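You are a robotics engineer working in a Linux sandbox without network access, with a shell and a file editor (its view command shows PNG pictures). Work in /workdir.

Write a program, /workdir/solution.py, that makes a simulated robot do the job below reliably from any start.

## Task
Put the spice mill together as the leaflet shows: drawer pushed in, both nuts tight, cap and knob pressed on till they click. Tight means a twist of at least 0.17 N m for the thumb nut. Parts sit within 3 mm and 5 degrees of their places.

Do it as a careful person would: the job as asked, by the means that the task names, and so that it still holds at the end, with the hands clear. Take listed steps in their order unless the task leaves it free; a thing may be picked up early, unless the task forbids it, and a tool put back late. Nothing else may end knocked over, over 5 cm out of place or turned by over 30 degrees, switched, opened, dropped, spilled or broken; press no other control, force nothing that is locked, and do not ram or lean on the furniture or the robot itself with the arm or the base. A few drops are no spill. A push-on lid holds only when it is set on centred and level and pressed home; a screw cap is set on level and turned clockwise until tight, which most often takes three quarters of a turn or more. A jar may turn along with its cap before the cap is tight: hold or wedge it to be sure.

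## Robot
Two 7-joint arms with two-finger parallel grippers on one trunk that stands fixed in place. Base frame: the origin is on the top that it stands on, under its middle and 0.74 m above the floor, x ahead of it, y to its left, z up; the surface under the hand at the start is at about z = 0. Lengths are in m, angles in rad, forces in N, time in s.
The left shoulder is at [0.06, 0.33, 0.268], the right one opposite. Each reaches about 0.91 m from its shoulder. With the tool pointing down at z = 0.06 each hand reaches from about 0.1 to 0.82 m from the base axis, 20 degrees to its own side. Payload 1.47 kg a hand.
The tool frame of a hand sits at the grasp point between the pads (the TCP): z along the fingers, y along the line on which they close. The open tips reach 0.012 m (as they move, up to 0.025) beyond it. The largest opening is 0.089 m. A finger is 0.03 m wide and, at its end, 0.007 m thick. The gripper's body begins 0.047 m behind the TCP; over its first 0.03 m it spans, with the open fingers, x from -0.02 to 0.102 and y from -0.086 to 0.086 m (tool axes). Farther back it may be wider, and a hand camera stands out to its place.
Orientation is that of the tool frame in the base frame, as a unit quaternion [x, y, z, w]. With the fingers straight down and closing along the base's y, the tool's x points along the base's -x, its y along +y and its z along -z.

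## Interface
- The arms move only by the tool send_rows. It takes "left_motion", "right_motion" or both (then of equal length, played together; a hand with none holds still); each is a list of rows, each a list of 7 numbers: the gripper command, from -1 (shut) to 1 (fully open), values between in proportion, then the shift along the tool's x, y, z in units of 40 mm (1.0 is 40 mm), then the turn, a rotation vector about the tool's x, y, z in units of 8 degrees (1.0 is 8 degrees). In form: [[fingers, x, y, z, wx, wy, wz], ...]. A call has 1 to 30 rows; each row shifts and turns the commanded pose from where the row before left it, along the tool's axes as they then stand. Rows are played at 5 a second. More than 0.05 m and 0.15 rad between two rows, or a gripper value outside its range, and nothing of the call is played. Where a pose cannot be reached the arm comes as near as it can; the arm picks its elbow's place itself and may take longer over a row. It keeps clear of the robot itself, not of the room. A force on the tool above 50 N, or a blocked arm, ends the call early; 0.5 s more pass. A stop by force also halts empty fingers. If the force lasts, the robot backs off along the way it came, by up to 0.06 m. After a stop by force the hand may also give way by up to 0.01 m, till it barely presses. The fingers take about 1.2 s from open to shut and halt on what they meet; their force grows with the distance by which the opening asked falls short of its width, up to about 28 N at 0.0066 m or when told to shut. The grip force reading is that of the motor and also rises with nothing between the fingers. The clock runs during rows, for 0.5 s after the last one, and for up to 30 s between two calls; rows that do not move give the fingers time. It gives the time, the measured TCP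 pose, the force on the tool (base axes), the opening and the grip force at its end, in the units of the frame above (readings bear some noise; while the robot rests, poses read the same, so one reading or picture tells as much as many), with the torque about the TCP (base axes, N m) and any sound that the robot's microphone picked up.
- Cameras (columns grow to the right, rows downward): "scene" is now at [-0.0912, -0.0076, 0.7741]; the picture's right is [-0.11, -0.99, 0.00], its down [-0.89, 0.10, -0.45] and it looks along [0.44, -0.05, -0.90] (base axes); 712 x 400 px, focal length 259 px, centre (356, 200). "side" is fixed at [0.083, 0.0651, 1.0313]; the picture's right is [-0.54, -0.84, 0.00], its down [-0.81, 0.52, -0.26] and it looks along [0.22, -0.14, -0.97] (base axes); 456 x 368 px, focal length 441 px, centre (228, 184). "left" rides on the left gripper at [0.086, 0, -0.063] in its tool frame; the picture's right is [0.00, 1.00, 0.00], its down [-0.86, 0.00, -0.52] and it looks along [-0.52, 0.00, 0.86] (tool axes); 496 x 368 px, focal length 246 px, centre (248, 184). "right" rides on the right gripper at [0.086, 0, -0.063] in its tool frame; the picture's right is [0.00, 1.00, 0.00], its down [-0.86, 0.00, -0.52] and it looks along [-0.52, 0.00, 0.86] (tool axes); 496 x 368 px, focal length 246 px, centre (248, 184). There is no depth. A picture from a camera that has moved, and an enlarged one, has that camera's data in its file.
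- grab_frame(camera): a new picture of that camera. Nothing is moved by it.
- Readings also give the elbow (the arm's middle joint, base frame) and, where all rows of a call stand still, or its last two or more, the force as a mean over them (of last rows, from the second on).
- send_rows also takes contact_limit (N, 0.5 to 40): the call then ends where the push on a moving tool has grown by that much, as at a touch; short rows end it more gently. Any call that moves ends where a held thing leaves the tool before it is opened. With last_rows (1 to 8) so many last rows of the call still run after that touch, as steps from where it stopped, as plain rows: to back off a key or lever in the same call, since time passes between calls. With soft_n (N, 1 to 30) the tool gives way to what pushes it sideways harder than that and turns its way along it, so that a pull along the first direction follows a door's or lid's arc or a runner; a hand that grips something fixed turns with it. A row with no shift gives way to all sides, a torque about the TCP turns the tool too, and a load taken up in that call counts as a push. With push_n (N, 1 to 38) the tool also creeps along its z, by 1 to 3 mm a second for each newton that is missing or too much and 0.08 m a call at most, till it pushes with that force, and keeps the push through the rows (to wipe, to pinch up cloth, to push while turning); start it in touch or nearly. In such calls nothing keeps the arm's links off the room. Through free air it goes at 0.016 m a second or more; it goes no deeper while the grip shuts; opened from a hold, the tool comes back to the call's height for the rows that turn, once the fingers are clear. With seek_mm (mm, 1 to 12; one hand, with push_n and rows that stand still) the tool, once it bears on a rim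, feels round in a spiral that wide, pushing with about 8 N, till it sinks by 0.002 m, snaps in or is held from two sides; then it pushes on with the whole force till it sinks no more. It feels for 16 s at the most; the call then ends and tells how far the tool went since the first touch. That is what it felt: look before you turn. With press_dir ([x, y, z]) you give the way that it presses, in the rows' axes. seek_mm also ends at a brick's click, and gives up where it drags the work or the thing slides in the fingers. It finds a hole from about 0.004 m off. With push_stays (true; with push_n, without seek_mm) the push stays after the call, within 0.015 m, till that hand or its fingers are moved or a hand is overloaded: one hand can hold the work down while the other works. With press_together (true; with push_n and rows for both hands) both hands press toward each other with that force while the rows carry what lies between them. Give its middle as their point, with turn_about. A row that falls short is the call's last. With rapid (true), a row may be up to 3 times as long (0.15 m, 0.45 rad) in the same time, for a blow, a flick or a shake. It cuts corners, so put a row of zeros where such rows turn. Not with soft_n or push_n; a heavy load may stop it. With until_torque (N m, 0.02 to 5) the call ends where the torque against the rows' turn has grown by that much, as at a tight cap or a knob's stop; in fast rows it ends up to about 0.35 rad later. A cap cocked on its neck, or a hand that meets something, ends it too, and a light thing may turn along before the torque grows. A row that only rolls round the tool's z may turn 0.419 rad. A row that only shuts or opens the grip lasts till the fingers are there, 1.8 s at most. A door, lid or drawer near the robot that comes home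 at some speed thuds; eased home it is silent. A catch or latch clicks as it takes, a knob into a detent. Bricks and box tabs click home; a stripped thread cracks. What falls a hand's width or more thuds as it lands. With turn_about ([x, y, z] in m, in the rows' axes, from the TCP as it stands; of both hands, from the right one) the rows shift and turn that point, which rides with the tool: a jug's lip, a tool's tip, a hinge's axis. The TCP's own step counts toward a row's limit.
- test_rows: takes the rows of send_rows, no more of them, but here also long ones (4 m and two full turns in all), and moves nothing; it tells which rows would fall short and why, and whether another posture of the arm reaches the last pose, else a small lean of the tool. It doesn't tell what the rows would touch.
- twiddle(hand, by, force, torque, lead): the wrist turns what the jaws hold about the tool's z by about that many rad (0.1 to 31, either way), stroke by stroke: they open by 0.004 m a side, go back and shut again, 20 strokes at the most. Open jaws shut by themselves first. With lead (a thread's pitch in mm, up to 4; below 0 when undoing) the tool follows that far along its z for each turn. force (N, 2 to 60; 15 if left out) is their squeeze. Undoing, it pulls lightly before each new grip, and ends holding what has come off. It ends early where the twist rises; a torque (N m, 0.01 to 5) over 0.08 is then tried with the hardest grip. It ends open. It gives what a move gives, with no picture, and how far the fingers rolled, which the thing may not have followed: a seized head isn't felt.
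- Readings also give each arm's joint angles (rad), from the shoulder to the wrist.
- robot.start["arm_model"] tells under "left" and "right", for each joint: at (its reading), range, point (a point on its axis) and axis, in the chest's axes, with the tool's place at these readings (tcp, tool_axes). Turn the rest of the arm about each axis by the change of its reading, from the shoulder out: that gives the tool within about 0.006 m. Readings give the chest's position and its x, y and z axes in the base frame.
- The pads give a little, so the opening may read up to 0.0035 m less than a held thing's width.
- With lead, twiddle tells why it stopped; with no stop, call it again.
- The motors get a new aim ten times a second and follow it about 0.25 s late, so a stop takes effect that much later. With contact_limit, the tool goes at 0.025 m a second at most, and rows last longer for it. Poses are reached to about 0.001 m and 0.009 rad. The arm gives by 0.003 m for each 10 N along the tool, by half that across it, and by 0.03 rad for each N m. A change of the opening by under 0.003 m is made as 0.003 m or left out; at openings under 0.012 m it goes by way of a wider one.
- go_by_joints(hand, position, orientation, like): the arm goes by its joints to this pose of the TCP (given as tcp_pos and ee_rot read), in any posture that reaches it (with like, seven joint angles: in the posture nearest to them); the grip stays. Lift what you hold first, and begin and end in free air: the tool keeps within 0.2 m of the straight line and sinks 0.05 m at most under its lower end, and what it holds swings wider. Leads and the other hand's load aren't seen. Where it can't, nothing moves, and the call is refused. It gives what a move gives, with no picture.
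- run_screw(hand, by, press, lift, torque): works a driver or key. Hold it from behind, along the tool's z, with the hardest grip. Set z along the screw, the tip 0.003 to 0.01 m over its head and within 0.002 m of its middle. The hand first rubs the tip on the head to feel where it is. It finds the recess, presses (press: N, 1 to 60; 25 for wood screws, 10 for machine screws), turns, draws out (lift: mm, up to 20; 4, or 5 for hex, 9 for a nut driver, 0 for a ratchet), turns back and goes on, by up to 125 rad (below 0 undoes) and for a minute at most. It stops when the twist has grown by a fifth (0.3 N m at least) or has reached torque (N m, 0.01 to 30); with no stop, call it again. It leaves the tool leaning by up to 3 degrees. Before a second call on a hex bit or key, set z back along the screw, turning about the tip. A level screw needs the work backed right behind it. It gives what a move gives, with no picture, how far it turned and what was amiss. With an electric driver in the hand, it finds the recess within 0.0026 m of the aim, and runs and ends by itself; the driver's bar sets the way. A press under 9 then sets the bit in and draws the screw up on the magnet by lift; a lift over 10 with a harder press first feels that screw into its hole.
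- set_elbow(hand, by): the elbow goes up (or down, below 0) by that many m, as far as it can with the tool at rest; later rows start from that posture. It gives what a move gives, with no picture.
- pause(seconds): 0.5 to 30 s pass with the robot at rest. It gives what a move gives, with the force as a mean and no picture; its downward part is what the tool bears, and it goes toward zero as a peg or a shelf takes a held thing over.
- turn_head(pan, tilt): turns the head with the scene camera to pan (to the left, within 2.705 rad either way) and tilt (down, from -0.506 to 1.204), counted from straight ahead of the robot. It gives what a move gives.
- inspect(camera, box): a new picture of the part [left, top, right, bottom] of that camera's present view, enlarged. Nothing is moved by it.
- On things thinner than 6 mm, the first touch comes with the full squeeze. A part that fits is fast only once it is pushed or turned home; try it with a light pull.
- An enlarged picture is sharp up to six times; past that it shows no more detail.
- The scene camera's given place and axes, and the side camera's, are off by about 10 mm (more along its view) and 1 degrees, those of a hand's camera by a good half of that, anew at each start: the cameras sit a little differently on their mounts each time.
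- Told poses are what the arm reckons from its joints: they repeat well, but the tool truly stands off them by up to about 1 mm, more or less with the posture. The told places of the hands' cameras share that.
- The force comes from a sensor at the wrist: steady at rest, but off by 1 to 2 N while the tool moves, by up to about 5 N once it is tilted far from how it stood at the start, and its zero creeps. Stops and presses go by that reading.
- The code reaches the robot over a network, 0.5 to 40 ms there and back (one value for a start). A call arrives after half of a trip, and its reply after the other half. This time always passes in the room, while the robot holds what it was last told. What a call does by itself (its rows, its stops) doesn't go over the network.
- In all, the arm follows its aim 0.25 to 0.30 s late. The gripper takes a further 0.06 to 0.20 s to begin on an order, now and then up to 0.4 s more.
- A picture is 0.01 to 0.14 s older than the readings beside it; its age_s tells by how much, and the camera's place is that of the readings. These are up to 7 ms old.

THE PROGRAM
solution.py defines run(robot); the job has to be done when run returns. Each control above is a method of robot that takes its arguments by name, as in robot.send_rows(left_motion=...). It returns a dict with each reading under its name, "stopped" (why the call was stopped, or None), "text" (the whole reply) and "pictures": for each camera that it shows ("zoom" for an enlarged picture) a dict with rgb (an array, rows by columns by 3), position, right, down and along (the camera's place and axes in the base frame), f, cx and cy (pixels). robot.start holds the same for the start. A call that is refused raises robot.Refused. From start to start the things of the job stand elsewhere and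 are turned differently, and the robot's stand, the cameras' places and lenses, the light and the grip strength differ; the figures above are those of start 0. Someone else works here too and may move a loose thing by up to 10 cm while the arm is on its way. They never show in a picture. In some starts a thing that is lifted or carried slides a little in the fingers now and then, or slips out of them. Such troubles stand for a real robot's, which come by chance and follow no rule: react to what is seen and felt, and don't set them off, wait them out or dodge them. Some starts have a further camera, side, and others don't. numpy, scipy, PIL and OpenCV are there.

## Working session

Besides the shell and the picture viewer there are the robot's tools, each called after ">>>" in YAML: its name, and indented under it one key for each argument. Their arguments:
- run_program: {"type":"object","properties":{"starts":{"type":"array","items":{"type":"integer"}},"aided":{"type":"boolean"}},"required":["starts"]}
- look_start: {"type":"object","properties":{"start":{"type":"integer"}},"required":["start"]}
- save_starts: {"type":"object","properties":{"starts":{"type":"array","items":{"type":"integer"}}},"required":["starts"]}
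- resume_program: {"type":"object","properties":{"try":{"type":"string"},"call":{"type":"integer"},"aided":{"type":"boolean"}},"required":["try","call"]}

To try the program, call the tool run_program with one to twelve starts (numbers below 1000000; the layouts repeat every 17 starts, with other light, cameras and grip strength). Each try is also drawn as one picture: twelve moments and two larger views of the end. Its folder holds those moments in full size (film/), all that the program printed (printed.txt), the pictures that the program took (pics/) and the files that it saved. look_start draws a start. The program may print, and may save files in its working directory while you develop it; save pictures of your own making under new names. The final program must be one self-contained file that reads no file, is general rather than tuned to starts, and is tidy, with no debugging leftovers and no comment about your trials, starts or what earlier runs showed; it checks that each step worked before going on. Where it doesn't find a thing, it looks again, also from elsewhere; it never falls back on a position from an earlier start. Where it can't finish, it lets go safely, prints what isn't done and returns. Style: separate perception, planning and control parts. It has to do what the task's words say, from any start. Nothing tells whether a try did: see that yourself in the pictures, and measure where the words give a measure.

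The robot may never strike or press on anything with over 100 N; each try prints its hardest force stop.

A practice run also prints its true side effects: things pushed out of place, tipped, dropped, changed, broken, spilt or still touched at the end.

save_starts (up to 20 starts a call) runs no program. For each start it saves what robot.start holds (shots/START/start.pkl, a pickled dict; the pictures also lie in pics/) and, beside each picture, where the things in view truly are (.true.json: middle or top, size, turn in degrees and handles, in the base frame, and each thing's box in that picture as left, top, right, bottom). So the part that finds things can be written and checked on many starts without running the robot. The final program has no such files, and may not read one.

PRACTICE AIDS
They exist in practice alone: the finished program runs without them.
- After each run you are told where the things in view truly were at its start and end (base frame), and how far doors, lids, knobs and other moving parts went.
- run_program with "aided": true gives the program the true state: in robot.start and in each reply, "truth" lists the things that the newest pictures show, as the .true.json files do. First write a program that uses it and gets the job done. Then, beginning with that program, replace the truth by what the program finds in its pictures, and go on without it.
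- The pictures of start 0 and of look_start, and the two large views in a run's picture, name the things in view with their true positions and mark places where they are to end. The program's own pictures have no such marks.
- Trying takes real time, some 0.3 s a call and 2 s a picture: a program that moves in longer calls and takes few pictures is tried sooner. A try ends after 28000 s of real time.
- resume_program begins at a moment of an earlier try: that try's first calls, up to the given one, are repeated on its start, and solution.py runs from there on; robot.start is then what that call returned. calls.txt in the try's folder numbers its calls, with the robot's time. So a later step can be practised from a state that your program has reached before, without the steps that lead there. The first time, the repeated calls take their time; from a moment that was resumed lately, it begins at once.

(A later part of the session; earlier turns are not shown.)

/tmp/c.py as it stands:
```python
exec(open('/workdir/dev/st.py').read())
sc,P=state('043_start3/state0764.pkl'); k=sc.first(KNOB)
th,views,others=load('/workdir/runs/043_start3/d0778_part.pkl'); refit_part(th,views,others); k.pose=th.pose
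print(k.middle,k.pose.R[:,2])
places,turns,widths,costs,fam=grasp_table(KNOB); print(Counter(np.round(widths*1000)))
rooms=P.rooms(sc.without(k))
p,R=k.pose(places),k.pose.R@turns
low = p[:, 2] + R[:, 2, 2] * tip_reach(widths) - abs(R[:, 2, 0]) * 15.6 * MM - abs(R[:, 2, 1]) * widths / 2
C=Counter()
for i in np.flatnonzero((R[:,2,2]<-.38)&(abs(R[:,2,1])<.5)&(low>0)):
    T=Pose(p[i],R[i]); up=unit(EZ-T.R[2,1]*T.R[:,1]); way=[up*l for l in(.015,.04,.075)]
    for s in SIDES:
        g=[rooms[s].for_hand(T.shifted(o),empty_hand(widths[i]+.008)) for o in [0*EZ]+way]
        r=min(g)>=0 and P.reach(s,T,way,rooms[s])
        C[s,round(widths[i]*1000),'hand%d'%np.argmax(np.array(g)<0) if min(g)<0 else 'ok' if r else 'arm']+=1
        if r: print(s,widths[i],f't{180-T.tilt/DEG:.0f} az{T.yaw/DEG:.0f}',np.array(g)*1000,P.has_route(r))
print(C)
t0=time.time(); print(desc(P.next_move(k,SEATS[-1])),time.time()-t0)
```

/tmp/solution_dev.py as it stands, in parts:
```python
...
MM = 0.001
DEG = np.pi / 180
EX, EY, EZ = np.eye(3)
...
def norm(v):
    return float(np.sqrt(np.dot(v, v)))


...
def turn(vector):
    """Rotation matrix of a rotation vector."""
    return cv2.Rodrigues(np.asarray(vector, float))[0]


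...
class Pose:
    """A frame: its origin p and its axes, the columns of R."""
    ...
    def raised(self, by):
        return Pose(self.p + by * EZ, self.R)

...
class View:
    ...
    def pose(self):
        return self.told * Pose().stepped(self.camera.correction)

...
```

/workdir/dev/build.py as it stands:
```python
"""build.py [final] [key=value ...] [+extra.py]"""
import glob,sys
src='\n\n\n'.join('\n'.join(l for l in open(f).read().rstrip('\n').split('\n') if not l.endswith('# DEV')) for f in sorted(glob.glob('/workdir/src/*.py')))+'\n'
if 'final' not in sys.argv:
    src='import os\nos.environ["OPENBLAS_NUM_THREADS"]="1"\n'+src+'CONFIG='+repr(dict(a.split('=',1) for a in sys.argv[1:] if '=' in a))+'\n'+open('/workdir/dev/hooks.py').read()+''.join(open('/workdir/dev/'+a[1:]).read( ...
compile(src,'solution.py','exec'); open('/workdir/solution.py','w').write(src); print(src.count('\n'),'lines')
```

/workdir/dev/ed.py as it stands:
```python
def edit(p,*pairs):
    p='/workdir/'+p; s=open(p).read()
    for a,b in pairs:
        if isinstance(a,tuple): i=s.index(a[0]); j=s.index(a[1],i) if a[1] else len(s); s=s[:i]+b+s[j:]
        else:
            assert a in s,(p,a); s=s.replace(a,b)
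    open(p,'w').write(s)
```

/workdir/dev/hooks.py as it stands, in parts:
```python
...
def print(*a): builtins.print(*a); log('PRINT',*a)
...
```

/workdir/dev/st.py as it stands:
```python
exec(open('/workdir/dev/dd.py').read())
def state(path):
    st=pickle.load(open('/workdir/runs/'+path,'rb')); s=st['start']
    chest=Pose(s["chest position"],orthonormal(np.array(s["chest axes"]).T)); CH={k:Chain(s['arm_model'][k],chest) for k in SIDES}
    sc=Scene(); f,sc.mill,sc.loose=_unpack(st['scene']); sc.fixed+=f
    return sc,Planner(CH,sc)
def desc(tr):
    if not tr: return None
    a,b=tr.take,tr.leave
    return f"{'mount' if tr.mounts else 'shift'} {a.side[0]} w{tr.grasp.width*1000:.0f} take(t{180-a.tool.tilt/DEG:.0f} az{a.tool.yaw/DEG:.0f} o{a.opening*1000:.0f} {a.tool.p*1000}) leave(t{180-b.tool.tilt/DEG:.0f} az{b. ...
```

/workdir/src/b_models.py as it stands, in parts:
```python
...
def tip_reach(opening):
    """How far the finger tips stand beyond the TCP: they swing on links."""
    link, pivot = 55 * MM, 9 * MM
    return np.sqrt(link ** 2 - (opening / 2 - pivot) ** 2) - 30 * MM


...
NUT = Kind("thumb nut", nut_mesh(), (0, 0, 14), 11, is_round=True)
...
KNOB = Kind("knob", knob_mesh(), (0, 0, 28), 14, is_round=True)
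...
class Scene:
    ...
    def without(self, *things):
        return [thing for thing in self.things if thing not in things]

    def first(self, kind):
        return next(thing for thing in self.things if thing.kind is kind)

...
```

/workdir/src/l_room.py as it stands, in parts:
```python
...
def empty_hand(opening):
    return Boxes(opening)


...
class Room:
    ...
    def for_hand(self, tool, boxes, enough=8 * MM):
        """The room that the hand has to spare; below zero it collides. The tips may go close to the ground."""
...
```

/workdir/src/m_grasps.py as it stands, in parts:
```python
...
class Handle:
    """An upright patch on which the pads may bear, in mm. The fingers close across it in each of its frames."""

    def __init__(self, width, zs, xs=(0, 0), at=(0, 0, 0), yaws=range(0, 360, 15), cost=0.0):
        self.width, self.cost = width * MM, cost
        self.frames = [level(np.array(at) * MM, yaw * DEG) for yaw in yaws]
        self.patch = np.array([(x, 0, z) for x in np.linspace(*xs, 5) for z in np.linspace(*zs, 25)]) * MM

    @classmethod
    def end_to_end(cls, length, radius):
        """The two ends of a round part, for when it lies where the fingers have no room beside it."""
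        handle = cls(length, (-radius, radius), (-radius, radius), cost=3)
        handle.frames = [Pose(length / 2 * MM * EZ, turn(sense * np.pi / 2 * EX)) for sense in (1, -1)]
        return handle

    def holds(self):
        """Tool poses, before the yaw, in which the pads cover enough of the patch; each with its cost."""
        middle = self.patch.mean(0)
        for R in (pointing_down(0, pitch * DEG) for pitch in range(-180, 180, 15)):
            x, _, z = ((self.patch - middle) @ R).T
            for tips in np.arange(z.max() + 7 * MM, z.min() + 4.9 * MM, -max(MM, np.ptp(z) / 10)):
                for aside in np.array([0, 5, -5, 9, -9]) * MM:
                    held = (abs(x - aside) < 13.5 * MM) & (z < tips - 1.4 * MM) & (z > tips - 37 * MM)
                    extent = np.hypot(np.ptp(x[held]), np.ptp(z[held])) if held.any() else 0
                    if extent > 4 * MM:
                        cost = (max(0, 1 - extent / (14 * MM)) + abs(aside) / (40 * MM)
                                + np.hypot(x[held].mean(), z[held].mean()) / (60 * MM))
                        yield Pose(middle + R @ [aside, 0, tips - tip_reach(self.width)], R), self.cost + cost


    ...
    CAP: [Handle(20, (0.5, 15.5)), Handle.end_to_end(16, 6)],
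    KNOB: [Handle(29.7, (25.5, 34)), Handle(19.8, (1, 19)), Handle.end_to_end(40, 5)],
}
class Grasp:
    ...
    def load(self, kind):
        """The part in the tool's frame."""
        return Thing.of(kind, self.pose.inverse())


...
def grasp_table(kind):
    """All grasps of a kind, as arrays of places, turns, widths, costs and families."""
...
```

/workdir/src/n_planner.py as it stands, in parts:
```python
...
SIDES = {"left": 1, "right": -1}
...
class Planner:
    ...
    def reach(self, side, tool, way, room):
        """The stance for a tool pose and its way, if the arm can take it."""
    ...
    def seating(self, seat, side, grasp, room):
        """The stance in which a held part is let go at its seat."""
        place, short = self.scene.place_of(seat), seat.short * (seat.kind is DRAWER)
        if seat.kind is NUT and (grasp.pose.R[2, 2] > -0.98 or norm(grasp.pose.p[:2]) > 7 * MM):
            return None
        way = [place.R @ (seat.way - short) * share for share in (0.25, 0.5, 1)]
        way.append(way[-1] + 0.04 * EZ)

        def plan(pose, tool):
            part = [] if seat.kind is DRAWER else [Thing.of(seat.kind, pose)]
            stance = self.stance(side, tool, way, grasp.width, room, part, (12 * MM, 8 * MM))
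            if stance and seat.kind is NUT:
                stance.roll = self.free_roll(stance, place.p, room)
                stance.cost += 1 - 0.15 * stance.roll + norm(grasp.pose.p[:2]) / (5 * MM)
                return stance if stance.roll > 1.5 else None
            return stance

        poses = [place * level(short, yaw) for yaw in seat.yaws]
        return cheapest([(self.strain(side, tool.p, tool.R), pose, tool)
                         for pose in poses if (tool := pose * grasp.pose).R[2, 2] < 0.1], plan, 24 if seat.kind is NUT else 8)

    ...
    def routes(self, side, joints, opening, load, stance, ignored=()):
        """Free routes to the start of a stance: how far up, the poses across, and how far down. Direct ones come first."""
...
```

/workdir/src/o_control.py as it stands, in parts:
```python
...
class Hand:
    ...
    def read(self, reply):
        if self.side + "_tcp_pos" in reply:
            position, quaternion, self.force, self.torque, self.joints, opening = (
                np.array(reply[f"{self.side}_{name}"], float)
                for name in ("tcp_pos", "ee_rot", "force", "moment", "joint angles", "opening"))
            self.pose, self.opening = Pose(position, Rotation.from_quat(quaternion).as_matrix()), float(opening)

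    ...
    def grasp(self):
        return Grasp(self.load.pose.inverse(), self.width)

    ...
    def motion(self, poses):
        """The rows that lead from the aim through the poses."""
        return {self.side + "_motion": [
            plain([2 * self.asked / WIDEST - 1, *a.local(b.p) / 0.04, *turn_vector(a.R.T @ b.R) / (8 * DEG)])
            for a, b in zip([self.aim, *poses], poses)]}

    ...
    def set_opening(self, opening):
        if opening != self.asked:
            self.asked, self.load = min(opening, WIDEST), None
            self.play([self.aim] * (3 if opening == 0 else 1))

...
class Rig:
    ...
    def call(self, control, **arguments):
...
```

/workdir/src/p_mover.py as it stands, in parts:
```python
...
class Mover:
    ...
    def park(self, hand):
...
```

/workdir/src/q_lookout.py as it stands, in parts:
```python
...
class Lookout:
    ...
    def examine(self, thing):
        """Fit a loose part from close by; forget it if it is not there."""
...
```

```bash
cd /workdir && cat dev/hooks.py | head -150; cat src/k_kinematics.py
```

```text
import builtins, pickle, time as _time, os as _os, traceback as _tb
_log=open("log.txt","w"); _S={'t':0,'n':0,'truth':{},'job':None,'k':0}
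np.set_printoptions(precision=1,suppress=True,linewidth=200); cv2.setNumThreads(1)
def log(*a): builtins.print(f"[{_S['n']} {_S['t']:.0f}]",*a,file=_log,flush=True)
def print(*a): builtins.print(*a); log('PRINT',*a)
_K={'mill drawer':DRAWER,'cone spindle':SPINDLE,'burr ring':RING,'mill hopper':HOPPER,'thumb nut':NUT,'setting wheel':WHEEL,'mill crank':CRANK,'spindle cap':CAP,'crank knob':KNOB,'spice mill case':CASE,'spice mill board':CUTTING_BOARD,'spice mill leaflet':LEAFLET}
def _err(th):
    c=[t for t in _S['truth'].get(th.kind.name,[])]
    if not c: return ''
    t=min(c,key=lambda t:norm(th.middle-t['centre']))
    return f"E{(th.middle-t['centre'])*1000}"+(f" tilt {th.pose.tilt/DEG:.1f}/{t['tilt']}" if th.pose.tilt>.004 or t['tilt'] else '')+(f" yaw {t['yaw']}" if th.kind is SPINDLE else '' if th.kind.is_round else f" dyaw {wrap(th.pose.yaw-t['yaw']*DEG,np.pi if th.kind in(HOPPER,CUTTING_BOARD) else 2*np.pi)/DEG:.1f}")
def _draw(v,things,name):
    im=(255*np.clip(v.rgb.astype(np.float32)/255.,0,1)**.7).astype(np.uint8).copy()
    for t in things:
        P=t.pose(t.mesh.outline(t.pose.local(v.pose.p),t.mesh.samples)[0])
        if len(P): 
            for p in np.clip(v.project(P[v.meets(P,[o for o in things if o is not t])[0]>-.0015]),-9999,9999): cv2.circle(im,(int(p[0]*16),int(p[1]*16)),12,(255,0,255),-1,cv2.LINE_AA,4)
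    _S['k']+=1; cv2.imwrite(f"v{_S['n']:04d}_{_S['k']%10}_{name.replace(' ','')}.jpg",im[:,:,::-1])
def _wrap(owner,name,after):
    f=owner[name] if isinstance(owner,dict) else getattr(owner,name)
    def g(*a,**k):
        t0=_time.process_time(); r=f(*a,**k); after(r,_time.process_time()-t0,*a,**k); return r
    owner.__setitem__(name,g) if isinstance(owner,dict) else setattr(owner,name,g)
def _call(r,dt,rig,control,**k):
    _S['n']+=1; _S['t']=r.get('time',_S['t']); new={}
    for t in r.get('truth') or []:
        if t['name'] in _K: new.setdefault(_K[t['name']].name,[]).append(t)
    _S['truth'].update(new)
    if _S.get('verbose') and control=='send_rows':
        h=rig.hands['left' if 'left_motion' in k else 'right']; log('      rows',len(k[h.side+'_motion']),h.pose.p*1000,'F',h.force,'M',np.round(h.torque,2).tolist(),f'q7 {h.joints[6]:.2f}')
    if control=='test_rows' and 'fall short' in r['text']: log('  TEST',len(*k.values()),r['text'][:300].replace('\n',' '))
    if r.get('heard'): log('  HEARD',r['heard'])
    if r.get('stopped') and 'force on the tool changed' not in r['stopped']: log('  STOP',r['stopped'][:150])
_wrap(Rig,'call',_call)
G=globals(); TRIES=int(CONFIG.get('tries',TRIES))
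def _dump(name,*obj): pickle.dump(_pack(obj),open(f"d{_S['n']:04d}_{name}.pkl",'wb'))
def _pack(o):
    if isinstance(o,Kind): return ('K',o.name)
    if isinstance(o,Pose): return ('P',o.p,o.R)
    if isinstance(o,Thing): return ('T',o.kind.name if o.kind and o.kind.name in _KN else (o.mesh.points,o.mesh.faces,o.mesh.materials),o.pose.p,o.pose.R)
    if isinstance(o,View): return ('V',vars(o.camera).copy(),_pack(o.told),o.focal,o.centre,cv2.imencode('.png',o.rgb)[1],_pack(o.body[:1]))
    if isinstance(o,(list,tuple)): return ['L']+[_pack(x) for x in o]
    return o
_KN={k.name:k for k in [*_K.values(),REST]}
def _unpack(o):
    if isinstance(o,list): return [_unpack(x) for x in o[1:]]
    if isinstance(o,tuple):
        if o[0]=='K': return _KN[o[1]]
        if o[0]=='P': return Pose(*o[1:])
        if o[0]=='T': return Thing.of(_KN[o[1]],Pose(*o[2:])) if isinstance(o[1],str) else Thing(Mesh(o[1]),Pose(*o[2:]))
        if o[0]=='V': c=Camera(0,0); vars(c).update(o[1]); return View(c,_unpack(o[2]),o[3],o[4],cv2.imdecode(o[5],1),_unpack(o[6]))
    return o
def _show(tag,th,views,others,r,dt,extra=''):
    log(f'  {tag} {th.kind.name} {r:.2f} at {th.middle*1000}',_err(th),extra,f'{dt:.1f}s')
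    for v in views: _draw(v,[th],tag+th.kind.name)
_wrap(G,'calibrate_on_fingers',lambda r,dt,cam,s:(log(f'  fingers {r:.2f}',cam.correction*1000,f'{dt:.1f}s'),[_draw(v,[f],'fingers') for f,v in s]))
_rp=refit_part
def refit_part(th,views,others):
    t0=_time.process_time(); _dump('part',th,views,others); r=_rp(th,views,others); _show('examine',th,views,others,r,_time.process_time()-t0,f'merit {merit(th,views,others):.0f}'); return r
_rl=refit_load
def refit_load(th,tool,view,others):
    t0=_time.process_time(); _dump('load',th,tool,view,others); b=tool.inverse()*th.pose; m=b(th.mesh.middle); r=_rl(th,tool,view,others); a=tool.inverse()*th.pose
    _show('load',th,[view],others,r,_time.process_time()-t0,f'moved {(a(th.mesh.middle)-m)*1000} {b.step_to(a)[3:]/DEG}'); return r
_rm=refit_mill
def refit_mill(m,views,others):
    t0=_time.process_time(); _dump('mill',m,views,others); b=m.pose; r=_rm(m,views,others); e=_err(Thing.of(CASE,m.pose))
    log(f'  mill {r:.2f} moved',b.step_to(m.pose)[[0,1,5]]*[1000,1000,1/DEG],e,f'{_time.process_time()-t0:.1f}s')
    for v in views: _draw(v,[m],'mill')
    return r
_wrap(G,'find_part',lambda r,dt,kind,views,others,*a:log('  find',kind.name,*((f'{agreement(r,views,others)[0]:.2f} at',r.middle*1000,_err(r)) if r else ['NONE']),f'{dt:.1f}s'))
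_wrap(Hand,'look',lambda r,dt,*a:_S.setdefault('views',[]).append(r) or _S['views'].__delitem__(slice(0,-2)))
_wrap(G,'unevenness',lambda r,dt,v,f:log(f'    uneven {r:.3f} frontal {unit(v.pose.p-f.p)@f.R[:,2]:.2f}'))
_cf=Lookout.confirm
def _confirm(self,hand,th):
    m=th.middle
    try: _cf(self,hand,th)
    finally: v=_S['views'][-1:]; a=agreement(th,v,self.scene.things); _show('confirm',th,v,[],a[0],0,f'len {a[1]*1000:.0f} moved {(th.middle-m)*1000}')
Lookout.confirm=_confirm
def _im(r,dt,self,*parts):
    for th in parts: log(f'  inspect {th.kind.name} {r:.2f} case-frame',self.scene.case.pose.local(th.pose.p)*1000,_err(th))
    for v in _S['views']: _draw(v,parts,'inspect')
_wrap(Lookout,'inspect_mill',_im)
def _st(s): return f"{s.side[0]} t{180-s.tool.tilt/DEG:.0f} az{s.tool.yaw/DEG:.0f} o{(s.opening or 0)*1000:.0f} {s.tool.p*1000}"+(f' roll{s.roll:.1f}' if hasattr(s,'roll') else '')
def _tr(tag): return lambda r,dt,self,th,*a:log(' ',tag,th.kind.name,f'w{r.grasp.width*1000:.0f} take({_st(r.take)}) leave({_st(r.leave)}) c{r.cost:.1f}' if r else None,f'{dt:.1f}s')
_wrap(Planner,'at_a_pinch',lambda r,dt,self,plan:log('  plan',f'{"mount" if r.mounts else "shift"} w{r.grasp.width*1000:.0f} take({_st(r.take)}) leave({_st(r.leave)}) c{r.cost:.1f}' if r else None,f'{dt:.1f}s'))
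for _n in('screwing','pinching','gripping','turning_case'): _wrap(Planner,_n,(lambda n:lambda r,dt,*a,**k:log(' ',n,r and _st(r),f'{dt:.1f}s'))(_n))
def _go(r,dt,self,hand,stance):
    if not r: log('  NOROUTE',hand.side,np.round(hand.joints,2).tolist(),'->',np.round(stance.joints,2).tolist(),_st(stance)); _dump('route',hand.side,hand.joints,stance.joints,stance.start,self.scene.things[3:],hand.load)
    elif np.abs(hand.joints-stance.joints).max()>float(CONFIG.get('drift',.3)): log('  DRIFT',np.round(hand.joints,2).tolist(),'wanted',np.round(stance.joints,2).tolist(),_st(stance))
_wrap(Mover,'go',_go)
_fe=Hand.feel
def _feel(self,target,*a,**k):
    f0=self.force; r=_fe(self,target,*a,**k)
    if r or norm(self.pose.p-target.p)>.001: log('    feel',a,'touch' if r else 'free','off',(self.pose.p-target.p)*1000,'dF',self.force-f0)
    return r
Hand.feel=_feel
_wrap(Hand,'set_opening',lambda r,dt,h,o:o==0 and log(f'    shut {h.opening*1000:.1f}',*[t['yaw'] for t in _S['truth'].get('spindle',[]) if h.opening<.011]))
_wrap(Hand,'roll',lambda r,dt,h,a,*x,**k:(k or x) and log(f'    roll {a:.2f} Mz {h.torque[2]:.3f} F',h.force,f'z {h.pose.p[2]*1000:.1f} q7 {h.joints[6]:.2f}',*[t['yaw'] for t in _S['truth'].get('thumb nut',[]) if norm((t['centre']-h.pose.p)[:2])<.01]))
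_at=Job.attempt
def _attempt(self,name,*a):
    if _S.get('skip'):
        if name!=_S['skip']: return True
        _S['skip']=None
    sc=self.scene; log('STEP',name,f'cpu {_time.process_time():.0f}')
    pickle.dump(dict(name=name,n=_S['n'],start={k:v for k,v in _S['start'].items() if k!='truth'},scene=_pack([sc.fixed[3:],sc.mill,sc.loose]),head=vars(self.rig.head),sounds=self.rig.sounds,busy=self.planner.busy,hands={s:(vars(h.camera),_pack(h.aim),h.asked) for s,h in self.rig.hands.items()}),open(f"state{_S['n']:04d}.pkl",'wb'))
    _S['verbose']='verbose' in CONFIG and any(v in name for v in CONFIG['verbose'].split(','))
    if name==CONFIG.get('stop'): raise SystemExit
    r=_at(self,name,*a)
    if name.startswith('look') and r:
        for t in sc.fixed[3:]+sc.mill: log('  ',t.kind.name,t.pose.p*1000,_err(t))
    return r
Job.attempt=_attempt
def run(robot):
    start=robot.start; st=None
    if start['time']>0:
        st=pickle.load(open(CONFIG['resume'],'rb'))
        class Proxy:
            def __getattr__(s,n): return st['start'] if n=='start' else getattr(robot,n)
        _S.update(start=st['start'],n=st['n'],skip=st['name'],t=start['time']); job=Job(Proxy()); sc=job.scene
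        f,sc.mill,sc.loose=_unpack(st['scene']); sc.fixed+=f; vars(job.rig.head).update(st['head']); job.rig.sounds=st['sounds']; job.planner.busy=st['busy']; job.lookout.is_set_up=True
        for s,h in job.rig.hands.items(): c,a,h.asked=st['hands'][s]; vars(h.camera).update(c); h.aim=_unpack(a); h.read(start)
    else: _S['start']=start; job=Job(robot)
    try: (G[CONFIG['main']](job) if 'main' in CONFIG else job.run())
    except SystemExit: pass
    except Exception: log(_tb.format_exc()); raise
    log('END',f'cpu {_time.process_time():.0f}')
# ======================================================================================
# Planning: kinematics
# ======================================================================================
TWIST_LIMIT = 2.8


def pointing_down(camera_side, pitch=0.0):
    """Tool axes with the camera toward an azimuth; a positive pitch raises the camera."""
    return turn(camera_side * EZ) @ np.diag([1.0, -1.0, -1.0]) @ turn(pitch * EY)


class Chain:
    """The joints of one arm."""

    def __init__(self, model, chest):
        self.at, self.limits = np.array(model["at"]), np.array(model["range"])
        self.points = chest(model["point"])
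        self.axes = np.array([unit(chest.R @ axis) for axis in model["axis"]])
        self.tool = chest * Pose(model["tcp"], orthonormal(np.array(model["tool_axes"]).T))
        self.skews = np.cross(np.eye(3)[None], self.axes[:, None])
        self.squares = self.skews @ self.skews

    def forward(self, joints):
        """The tool's pose, and a point on each joint's axis with that axis."""
        by = (joints - self.at)[:, None, None]
        turns = np.eye(3) + np.sin(by) * self.skews + (1 - np.cos(by)) * self.squares
        shifts = self.points - np.einsum("ijk,ik->ij", turns, self.points)
        R, p = np.eye(3), np.zeros(3)
        points, axes = np.empty((7, 3)), np.empty((7, 3))
        for i in range(7):
            points[i], axes[i] = R @ self.points[i] + p, R @ self.axes[i]
            p, R = p + R @ shifts[i], R @ turns[i]
        return Pose(p, R) * self.tool, points, axes

    def elbow(self, joints):
        return self.forward(joints)[1][3]

    def twist(self, joints):
        """How far the wrist is turned about the tool's z from the middle of its range."""
        return joints[6] * np.sign(self.axes[6] @ self.tool.R[:, 2])

    def limbs(self, joints):
        """The links from the shoulder to the gripper, each as its two ends and its radius."""
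        tool, points, axes = self.forward(joints)
        shoulder = points[0] - np.sign(points[0, 1]) * 55 * MM * axes[1]
        forearm = points[4] + axes[4] * (axes[4] @ (points[3] - points[4])) * 0.75
        knees = [points[0] - 70 * MM * EZ, shoulder, points[0] + 0.7 * (points[2] - points[0]), points[3], forearm,
                 points[4], points[6] - 70 * MM * tool.R[:, 2], tool([0, 0, -0.13])]
        return list(zip(knees, knees[1:], np.array([56, 56, 58, 58, 52, 52, 45]) * MM))

    def follow(self, pose, joints, swivel=None, margin=0.14):
        """Joint angles near the given ones that reach the pose, or None."""
        weights = np.array([1, 1, 1, 0.3, 0.3, 0.3])
        low, high = self.limits[:, 0] + margin, self.limits[:, 1] - margin
        for count in range(40):
            tool, points, axes = self.forward(joints)
            error = np.r_[pose.p - tool.p, cv2.Rodrigues(pose.R @ tool.R.T)[0].ravel()] * weights
            jacobian = np.hstack([cross(axes, tool.p - points), axes]).T * weights[:, None]
            inverse = jacobian.T @ np.linalg.inv(jacobian @ jacobian.T + 1e-5 * np.eye(6))
            step = inverse @ error
            if swivel is not None and count < 25:
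                step += (np.eye(7) - inverse @ jacobian)[2] * (swivel - joints[2])
            moved = np.clip(joints + step * min(1, 0.4 / max(np.abs(step).max(), 1e-9)), low, high)
            joints, change = moved, np.abs(moved - joints).max()
            if change < 2e-3:
                break
        return joints if norm(error) < 1.5 * MM else None

    def solve(self, pose):
        """Joint angles with the elbow up and the wrist least twisted that reach the pose, or None."""
        wrist = pose.p - 0.15 * pose.R[:, 2] - self.points[0]
        if norm(wrist) > 0.77:
            return None
        found = []
        for twist, bend in ((0, 1.2), (1.4, 1.4), (-1.4, 1.4), (0, -0.6))[:1 if pose.R[2, 2] < -0.85 else 4]:
            seed = np.array([azimuth(wrist) * self.axes[0, 2], -0.2, 0, 2.1, twist, bend, 0])
            tool, _, axes = self.forward(seed)
            side = turn_between(pose.R[:, 2], tool.R[:, 2]) @ pose.R[:, 0]
            seed[6] = np.clip(np.arctan2(cross(tool.R[:, 0], side) @ axes[6], tool.R[:, 0] @ side), -2.8, 2.8)
            found.append(self.follow(pose, seed, swivel=0.0))
        found = [q for q in found if q is not None and abs(q[2]) < 1.2 and abs(q[4]) < 2]
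        return min(found, key=lambda q: abs(q[2]) + abs(q[4]), default=None)

    def body(self, joints):
        """Things that stand for the arm's links."""
        return [Thing(Mesh(cylinder(radius / MM, -0.6 * radius / MM, (norm(end - start) + 0.6 * radius) / MM, ROBOT, sides=8)),
                      Pose(start, turn_between(EZ, end - start + 1e-9 * EZ))) for start, end, radius in self.limbs(joints)]
```

View /workdir/runs/043_start3/v0778_1_examineknob.jpg

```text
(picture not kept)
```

```bash
cd /workdir && ls -t /tmp/*.py dev/*.py | head; ls runs/04[45]*; tail -45 runs/045*/solution.py
```

```text
/tmp/c.py
dev/st.py
/tmp/e.py
/tmp/b.py
/tmp/a.py
dev/exp9.py
dev/parts.py
dev/plan.py
dev/hooks.py
/tmp/r4.py
runs/044_start3:
calls.txt
film
film.png
log.txt
pics
printed.txt
probe.pkl
solution.py

runs/045_start3:
calls.txt
film
film.png
log.txt
pics
printed.txt
probe.pkl
solution.py
        for t in sc.fixed[3:]+sc.mill: log('  ',t.kind.name,t.pose.p*1000,_err(t))
    return r
Job.attempt=_attempt
def run(robot):
    start=robot.start; st=None
    if start['time']>0:
        st=pickle.load(open(CONFIG['resume'],'rb'))
        class Proxy:
            def __getattr__(s,n): return st['start'] if n=='start' else getattr(robot,n)
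        _S.update(start=st['start'],n=st['n'],skip=st['name'],t=start['time']); job=Job(Proxy()); sc=job.scene
        f,sc.mill,sc.loose=_unpack(st['scene']); sc.fixed+=f; vars(job.rig.head).update(st['head']); job.rig.sounds=st['sounds']; job.planner.busy=st['busy']; job.lookout.is_set_up=True
        for s,h in job.rig.hands.items(): c,a,h.asked=st['hands'][s]; vars(h.camera).update(c); h.aim=_unpack(a); h.read(start)
    else: _S['start']=start; job=Job(robot)
    try: (G[CONFIG['main']](job) if 'main' in CONFIG else job.run())
    except SystemExit: pass
    except Exception: log(_tb.format_exc()); raise
    log('END',f'cpu {_time.process_time():.0f}')
def probe(job):
    P,rig=job.planner,job.rig
    for h in rig.hands.values(): job.mover.park(h)
    sc=job.scene; sc.loose=[]; sc.mill=[]; sc.fixed=sc.fixed[:3]
    rooms=P.rooms(sc.things); rnd=np.random.default_rng(2); out=[]
    body=np.vstack([t.cloud for t in sc.fixed])
    for opening in (0.045,0.088):
      for h in rig.hands.values(): h.set_opening(opening)
      n=0
      while n<(450 if opening<.05 else 150):
        side=['left','right'][rnd.integers(2)]; h=rig.hands[side]
        c=np.array([[0.06,.33,0],[.06,-.33,0],[0.06,.33,0],[.06,-.33,0],[0,0,0]][rnd.integers(5)])
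        p=c+heading(rnd.uniform(-np.pi,np.pi))*rnd.uniform(.06,.2)+EZ*rnd.uniform(.03,.1)
        R=pointing_down(rnd.uniform(-np.pi,np.pi),rnd.uniform(-35,68)*DEG)
        tool=Pose(p,R); room=rooms[side]
        gh=empty_hand(opening).gap(tool,body,.08)
        if gh<0 or gh>.035 or p[0]<0: continue
        if room.for_hand(tool,empty_hand(opening))<0: continue
        st=P.reach(side,tool,[.015*EZ,.04*EZ,.075*EZ],room)
        if not st: continue
        q=h.chain.solve(tool)
        r=next(P.routes(side,h.joints,opening,None,st),None)
        if not r: continue
        up,across,down=r
        poses=[h.aim.raised(up), *across[::-len(across) // 18][::-1], *st.poses[::-1]]
        txt=rig.call('test_rows',**h.motion(poses))['text']
        out.append((side,opening,tool.p,tool.R,q,len(poses),txt,0,gh)); n+=1
      pickle.dump((out,{s:h.joints for s,h in rig.hands.items()}),open('probe.pkl','wb'))
```

```bash
cd /workdir && cat > dev/probe3.py <<'E'
def probe(job):
    P,rig=job.planner,job.rig
    for h in rig.hands.values(): job.mover.park(h)
    sc=job.scene; k=sc.first(KNOB); job.lookout.examine(k)
    for h in rig.hands.values(): job.mover.park(h); h.set_opening(0.04)
    full=P.rooms(sc.without(k))
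    P.arms={s:P.arms[s][:-4] for s in SIDES}
    rooms=P.rooms(sc.without(k))
    places,turns,widths,costs,fam=grasp_table(KNOB)
    p,R=k.pose(places),k.pose.R@turns
    low = p[:, 2] + R[:, 2, 2] * tip_reach(widths) - abs(R[:, 2, 0]) * 15.6 * MM - abs(R[:, 2, 1]) * widths / 2
    out=[]; idx=np.flatnonzero((R[:,2,2]<-.25)&(abs(R[:,2,1])<.6)&(low>0)); np.random.default_rng(0).shuffle(idx)
    seen=Counter()
    for i in idx:
        T=Pose(p[i],R[i])
        for s in SIDES:
            key=(s,round(widths[i]*1000),*np.rint(T.R[:,2]*5),*np.rint(T.R[:,0]*2))
            if seen[key]>=2: continue
            if rooms[s].for_hand(T,empty_hand(widths[i]+.008))<0: continue
            st=P.reach(s,T,[-T.R[:,2]*.02,-T.R[:,2]*.05],rooms[s])
            if not st: continue
            seen[key]+=1
            h=rig.hands[s]; h.asked=widths[i]+.008
            r=next(P.routes(s,h.joints,h.asked,None,st),None)
            if not r: continue
            up,across,down=r
            poses=[h.aim.raised(up), *across[::-len(across) // 18][::-1], *st.poses[::-1]]
            txt=rig.call('test_rows',**h.motion(poses))['text']
            g=full[s].for_hand(T,empty_hand(widths[i]+.008))
            out.append((s,widths[i],T.p,T.R,len(poses),txt,g,costs[i]))
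        if len(out)>500: break
    pickle.dump(out,open('probe.pkl','wb'))
from collections import Counter
E
python3 dev/build.py resume=/workdir/runs/043_start3/state0764.pkl main=probe +dev/probe3.py
```

```text
Traceback (most recent call last):
  File "/workdir/dev/build.py", line 5, in <module>
    src='import os\nos.environ["OPENBLAS_NUM_THREADS"]="1"\n'+src+'CONFIG='+repr(dict(a.split('=',1) for a in sys.argv[1:] if '=' in a))+'\n'+open('/workdir/dev/hooks.py').read()+''.join(open('/workdir/dev/'+a[1:]).read() for a in sys.argv if a[0]=='+')
                                                                                                                                                                                   ~~~~~~~^^^^^^^^^^^^^^^^^^^^^^^^^^^^^^^^^^^^^^^^^^^^^^^^^^^^^^^^^^^^^^^^^^^
  File "/workdir/dev/build.py", line 5, in <genexpr>
    src='import os\nos.environ["OPENBLAS_NUM_THREADS"]="1"\n'+src+'CONFIG='+repr(dict(a.split('=',1) for a in sys.argv[1:] if '=' in a))+'\n'+open('/workdir/dev/hooks.py').read()+''.join(open('/workdir/dev/'+a[1:]).read() for a in sys.argv if a[0]=='+')
                                                                                                                                                                                           ~~~~^^^^^^^^^^^^^^^^^^^^^^^
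FileNotFoundError: [Errno 2] No such file or directory: '/workdir/dev/dev/probe3.py'
```

>>> resume_program:
  try: "043_start3"
  call: 764
  aided: true

```text
start 3: the program crashed; ended at 1176 s after 0 calls; force stops 0; side effects: none; picture: runs/046_start3/film.png
truly, at the start (base frame, m): spice mill case middle [0.38, 0.02, 0.058], turned -90.0 degrees; mill drawer middle [0.223, -0.314, 0.033], turned -117.0 degrees; cone spindle middle [0.461, 0.231, 0.067], turned -165.0 degrees; burr ring middle [0.386, 0.372, 0.024], turned 17.0 degrees; mill hopper middle [0.193, 0.147, 0.038], turned -180.0 degrees; setting wheel middle [0.46, 0.158, 0.016], turned 151.0 degrees; mill crank middle [0.429, -0.258, 0.025], turned -77.0 degrees; thumb nut middle [0.359, -0.17, 0.023], turned 3.0 degrees; thumb nut middle [0.283, 0.046, 0.023], turned 28.0 degrees; spindle cap middle [0.249, -0.019, 0.02], turned -6.0 degrees; crank knob middle [0.082, 0.244, 0.013], turned 93.0 degrees; spice mill board middle [0.33, 0.02, 0.011], turned -90.0 degrees; spice mill leaflet middle [0.61, 0.021, 0.133], turned -91.0 degrees
truly, at the end (base frame, m): spice mill case middle [0.38, 0.02, 0.058], turned -90.0 degrees; mill drawer middle [0.357, 0.021, 0.043], turned -90.0 degrees; cone spindle middle [0.38, 0.021, 0.118], turned 180.0 degrees; burr ring middle [0.379, 0.021, 0.087], turned -4.0 degrees; mill hopper middle [0.38, 0.021, 0.116], turned 90.0 degrees; setting wheel middle [0.38, 0.021, 0.146], turned 132.0 degrees; mill crank middle [0.38, -0.02, 0.161], turned -90.0 degrees; thumb nut middle [0.38, 0.094, 0.107], turned 75.0 degrees; thumb nut middle [0.38, -0.054, 0.107], turned -114.0 degrees; spindle cap middle [0.38, 0.021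, 0.17], turned -43.0 degrees; crank knob middle [0.082, 0.244, 0.013], turned 93.0 degrees; spice mill board middle [0.33, 0.02, 0.011], turned -90.0 degrees; spice mill leaflet middle [0.61, 0.021, 0.133], turned -91.0 degrees
Traceback (most recent call last):
  File "solution.py", line 2916, in run
    st=pickle.load(open(CONFIG['resume'],'rb'))
                        ~~~~~~^^^^^^^^^^
KeyError: 'resume'
```

```bash
cd /workdir && python3 dev/build.py resume=/workdir/runs/043_start3/state0764.pkl main=probe +probe3.py && tail -3 solution.py
```

```text
2959 lines
        if len(out)>500: break
    pickle.dump(out,open('probe.pkl','wb'))
from collections import Counter
```

>>> resume_program:
  try: "043_start3"
  call: 764
  aided: true

```text
start 3: the program ran to its end; ended at 1211 s after 37 calls; force stops 0; side effects: none; picture: runs/047_start3/film.png
truly, at the start (base frame, m): spice mill case middle [0.38, 0.02, 0.058], turned -90.0 degrees; mill drawer middle [0.223, -0.314, 0.033], turned -117.0 degrees; cone spindle middle [0.461, 0.231, 0.067], turned -165.0 degrees; burr ring middle [0.386, 0.372, 0.024], turned 17.0 degrees; mill hopper middle [0.193, 0.147, 0.038], turned -180.0 degrees; setting wheel middle [0.46, 0.158, 0.016], turned 151.0 degrees; mill crank middle [0.429, -0.258, 0.025], turned -77.0 degrees; thumb nut middle [0.359, -0.17, 0.023], turned 3.0 degrees; thumb nut middle [0.283, 0.046, 0.023], turned 28.0 degrees; spindle cap middle [0.249, -0.019, 0.02], turned -6.0 degrees; crank knob middle [0.082, 0.244, 0.013], turned 93.0 degrees; spice mill board middle [0.33, 0.02, 0.011], turned -90.0 degrees; spice mill leaflet middle [0.61, 0.021, 0.133], turned -91.0 degrees
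truly, at the end (base frame, m): spice mill case middle [0.38, 0.02, 0.058], turned -90.0 degrees; mill drawer middle [0.357, 0.021, 0.043], turned -90.0 degrees; mill hopper middle [0.38, 0.021, 0.116], turned 90.0 degrees; setting wheel middle [0.38, 0.021, 0.146], turned 132.0 degrees; mill crank middle [0.38, -0.02, 0.161], turned -90.0 degrees; thumb nut middle [0.38, 0.094, 0.107], turned 75.0 degrees; thumb nut middle [0.38, -0.054, 0.107], turned -114.0 degrees; spindle cap middle [0.38, 0.021, 0.17], turned -43.0 degrees; crank knob middle [0.082, 0.244, 0.013], turned 93.0 degrees
```

```bash
cd /workdir && cat > /tmp/a.py <<'E'
exec(open('/workdir/dev/st.py').read())
out=pickle.load(open('/workdir/runs/047_start3/probe.pkl','rb'))
print(len(out))
for s,w,p,R,n,txt,g,c in out:
    T=Pose(p,R); print(s,round(w*1000),p*1000,R[:,2].round(2).tolist(),R[:,0].round(1).tolist(),f'g{g*1000:.1f} c{c:.1f} n{n}',txt[:200].replace('\n',' ').replace('the arm would meet','').replace('hand would fall short',''))
E
python3 /tmp/a.py
```

```text
16
right 30 [107.5 241.8  31.6] [-0.75, 0.04, -0.66] [-0.7, 0.0, 0.8] g-8.8 c0.7 n21 right : row 20, 21 (row 20:  the robot's body; short by 0.013 m and 0.0 rad; no clear posture reaches the last pose from here)
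right 30 [103.7 242.   28.7] [-0.9, 0.04, -0.44] [-0.4, 0.0, 0.9] g-7.6 c0.5 n18 right : row 17, 18 (row 17:  the robot's body; short by 0.013 m and 0.0 rad; no clear posture reaches the last pose from here)
right 30 [103.8 242.   33.1] [-0.9, 0.04, -0.44] [-0.4, 0.0, 0.9] g-8.1 c0.7 n18 right : row 17, 18 (row 17:  the robot's body; short by 0.011 m and 0.0 rad; no clear posture reaches the last pose from here)
right 30 [ 95.5 242.4  33.1] [-0.75, 0.04, -0.66] [-0.7, 0.0, 0.8] g-12.2 c0.6 n21 right : row 20, 21 (row 20:  the robot's body; short by 0.029 m and 0.0 rad; no clear posture reaches the last pose from here)
right 30 [102.2 242.1  34.4] [-0.56, 0.03, -0.83] [0.8, -0.0, -0.6] g-14.5 c0.6 n22 right : row 21, 22 (row 21:  the robot's body; short by 0.029 m and 0.0 rad; no clear posture reaches the last pose from here)
left 30 [ 97.7 237.9  34.5] [-0.75, 0.16, -0.64] [-0.7, -0.2, 0.7] g-7.2 c0.6 n17 left : row 16, 17 (row 16:  the robot's body; short by 0.009 m and 0.0 rad; no clear posture reaches the last pose from here)
right 30 [ 97.7 237.9  34.5] [-0.75, 0.16, -0.64] [-0.7, -0.2, 0.7] g-7.2 c0.6 n20 right : row 19, 20 (row 19:  the robot's body; short by 0.008 m and 0.0 rad; no clear posture reaches the last pose from here)
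right 30 [ 93.1 242.5  37. ] [-0.56, 0.03, -0.83] [0.8, -0.0, -0.6] g-19.6 c0.6 n22 right : row 19, 20, 21, 22 (row 19:  the robot's body; short by 0.007 m and 0.0 rad; no clear posture reaches the last pose from here)
right 30 [ 97.4 237.6  35.8] [-0.55, 0.21, -0.81] [-0.8, -0.1, 0.5] g-10.9 c0.6 n22 right : row 19, 21, 22 (row 19:  the other arm; short by 0.038 m and 0.087 rad; no clear posture reaches the last pose from here)
right 30 [ 92.  237.3  36.8] [-0.32, 0.24, -0.92] [-0.9, -0.1, 0.3] g-16.0 c0.5 n19 right : row 15, 18, 19 (row 15:  the other arm; short by 0.022 m and 0.052 rad; no clear posture reaches the last pose from here)
left 30 [100.  237.4  36.4] [-0.75, 0.16, -0.64] [-0.7, -0.2, 0.7] g-6.0 c0.8 n17 left : row 16, 17 (row 16:  the robot's body; short by 0.006 m and 0.0 rad; no clear posture reaches the last pose from here)
right 30 [100.  237.4  36.4] [-0.75, 0.16, -0.64] [-0.7, -0.2, 0.7] g-6.0 c0.8 n20 right : row 19, 20 (row 19:  the robot's body; short by 0.005 m and 0.0 rad; no clear posture reaches the last pose from here)
right 30 [ 91.3 237.8  35. ] [-0.32, 0.24, -0.92] [-0.9, -0.1, 0.3] g-16.0 c0.5 n19 right : row 18, 19 (row 18:  the robot's body; short by 0.02 m and 0.0 rad; no clear posture reaches the last pose from here)
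right 30 [ 93.6 237.2  37.1] [-0.55, 0.21, -0.81] [-0.8, -0.1, 0.5] g-12.6 c0.6 n22 right : row 19, 21, 22 (row 19:  the other arm; short by 0.044 m and 0.105 rad; no clear posture reaches the last pose from here)
right 30 [ 96.7 237.7  35.3] [-0.32, 0.24, -0.92] [0.9, 0.1, -0.3] g-15.4 c0.4 n18 right : row 17, 18 (row 17:  the robot's body; short by 0.015 m and 0.0 rad; no clear posture reaches the last pose from here)
right 30 [ 91.3 237.8  35. ] [-0.32, 0.24, -0.92] [0.9, 0.1, -0.3] g-16.0 c0.5 n19 right : row 18, 19 (row 18:  the robot's body; short by 0.02 m and 0.0 rad; no clear posture reaches the last pose from here)
```

```bash
cd /workdir && cat > /tmp/e.py <<'E'
exec(open('/workdir/dev/ed.py').read())
edit('src/m_grasps.py',
('''    def holds(self):''','''    @classmethod
    def aslant(cls, width, height, slant):
        """A rounded head, taken at a slant to lift the part out of a corner. It may turn as the fingers shut."""
        handle = cls(width, (-3, 3), at=(0, 0, height), cost=4)
        handle.frames = [frame * Pose(R=turn(slant * DEG * EX)) for frame in handle.frames]
        return handle

    def holds(self):'''),
('''Handle(19.8, (1, 19)), Handle.end_to_end(40, 5)],''','''Handle(19.8, (1, 19)), Handle.end_to_end(40, 5),
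           Handle.aslant(30.5, 30, 25), Handle.aslant(30.5, 30, -25)],'''))
edit('src/n_planner.py',
('''        if seat.kind is NUT and (grasp.pose.R[2, 2] > -0.98 or norm(grasp.pose.p[:2]) > 7 * MM):
            return None
''','''        is_off_axis = grasp.pose.R[2, 2] > -0.98 or norm(grasp.pose.p[:2]) > 7 * MM
        if abs(grasp.pose.R[2, 1]) > 0.35 or seat.kind is NUT and is_off_axis:
            return None
'''))
E
python3 /tmp/e.py; python3 dev/build.py; time python3 /tmp/c.py
```

```text
2935 lines
[0.1 0.2 0. ] [ 1.  -0.   0.2]
Counter({np.float64(30.0): 40272, np.float64(20.0): 8112, np.float64(40.0): 2920})
Counter({('left', 30, 'hand0'): 2620, ('right', 30, 'hand0'): 2620, ('right', 40, 'hand0'): 379, ('left', 40, 'hand0'): 367, ('left', 20, 'hand0'): 179, ('right', 20, 'hand0'): 179, ('left', 40, 'arm'): 15, ('right', 40, 'hand1'): 7, ('left', 40, 'hand3'): 2, ('left', 40, 'hand2'): 2})
shift l w30 take(t58 az179 o38 [ 99.8 232.3  34.3]) leave(t55 az135 o46 [418.5 407.5  35.1]) c7.1 46.449122190475464
real	0m58.244s
user	0m57.:00s
sys	0m0.204s
```

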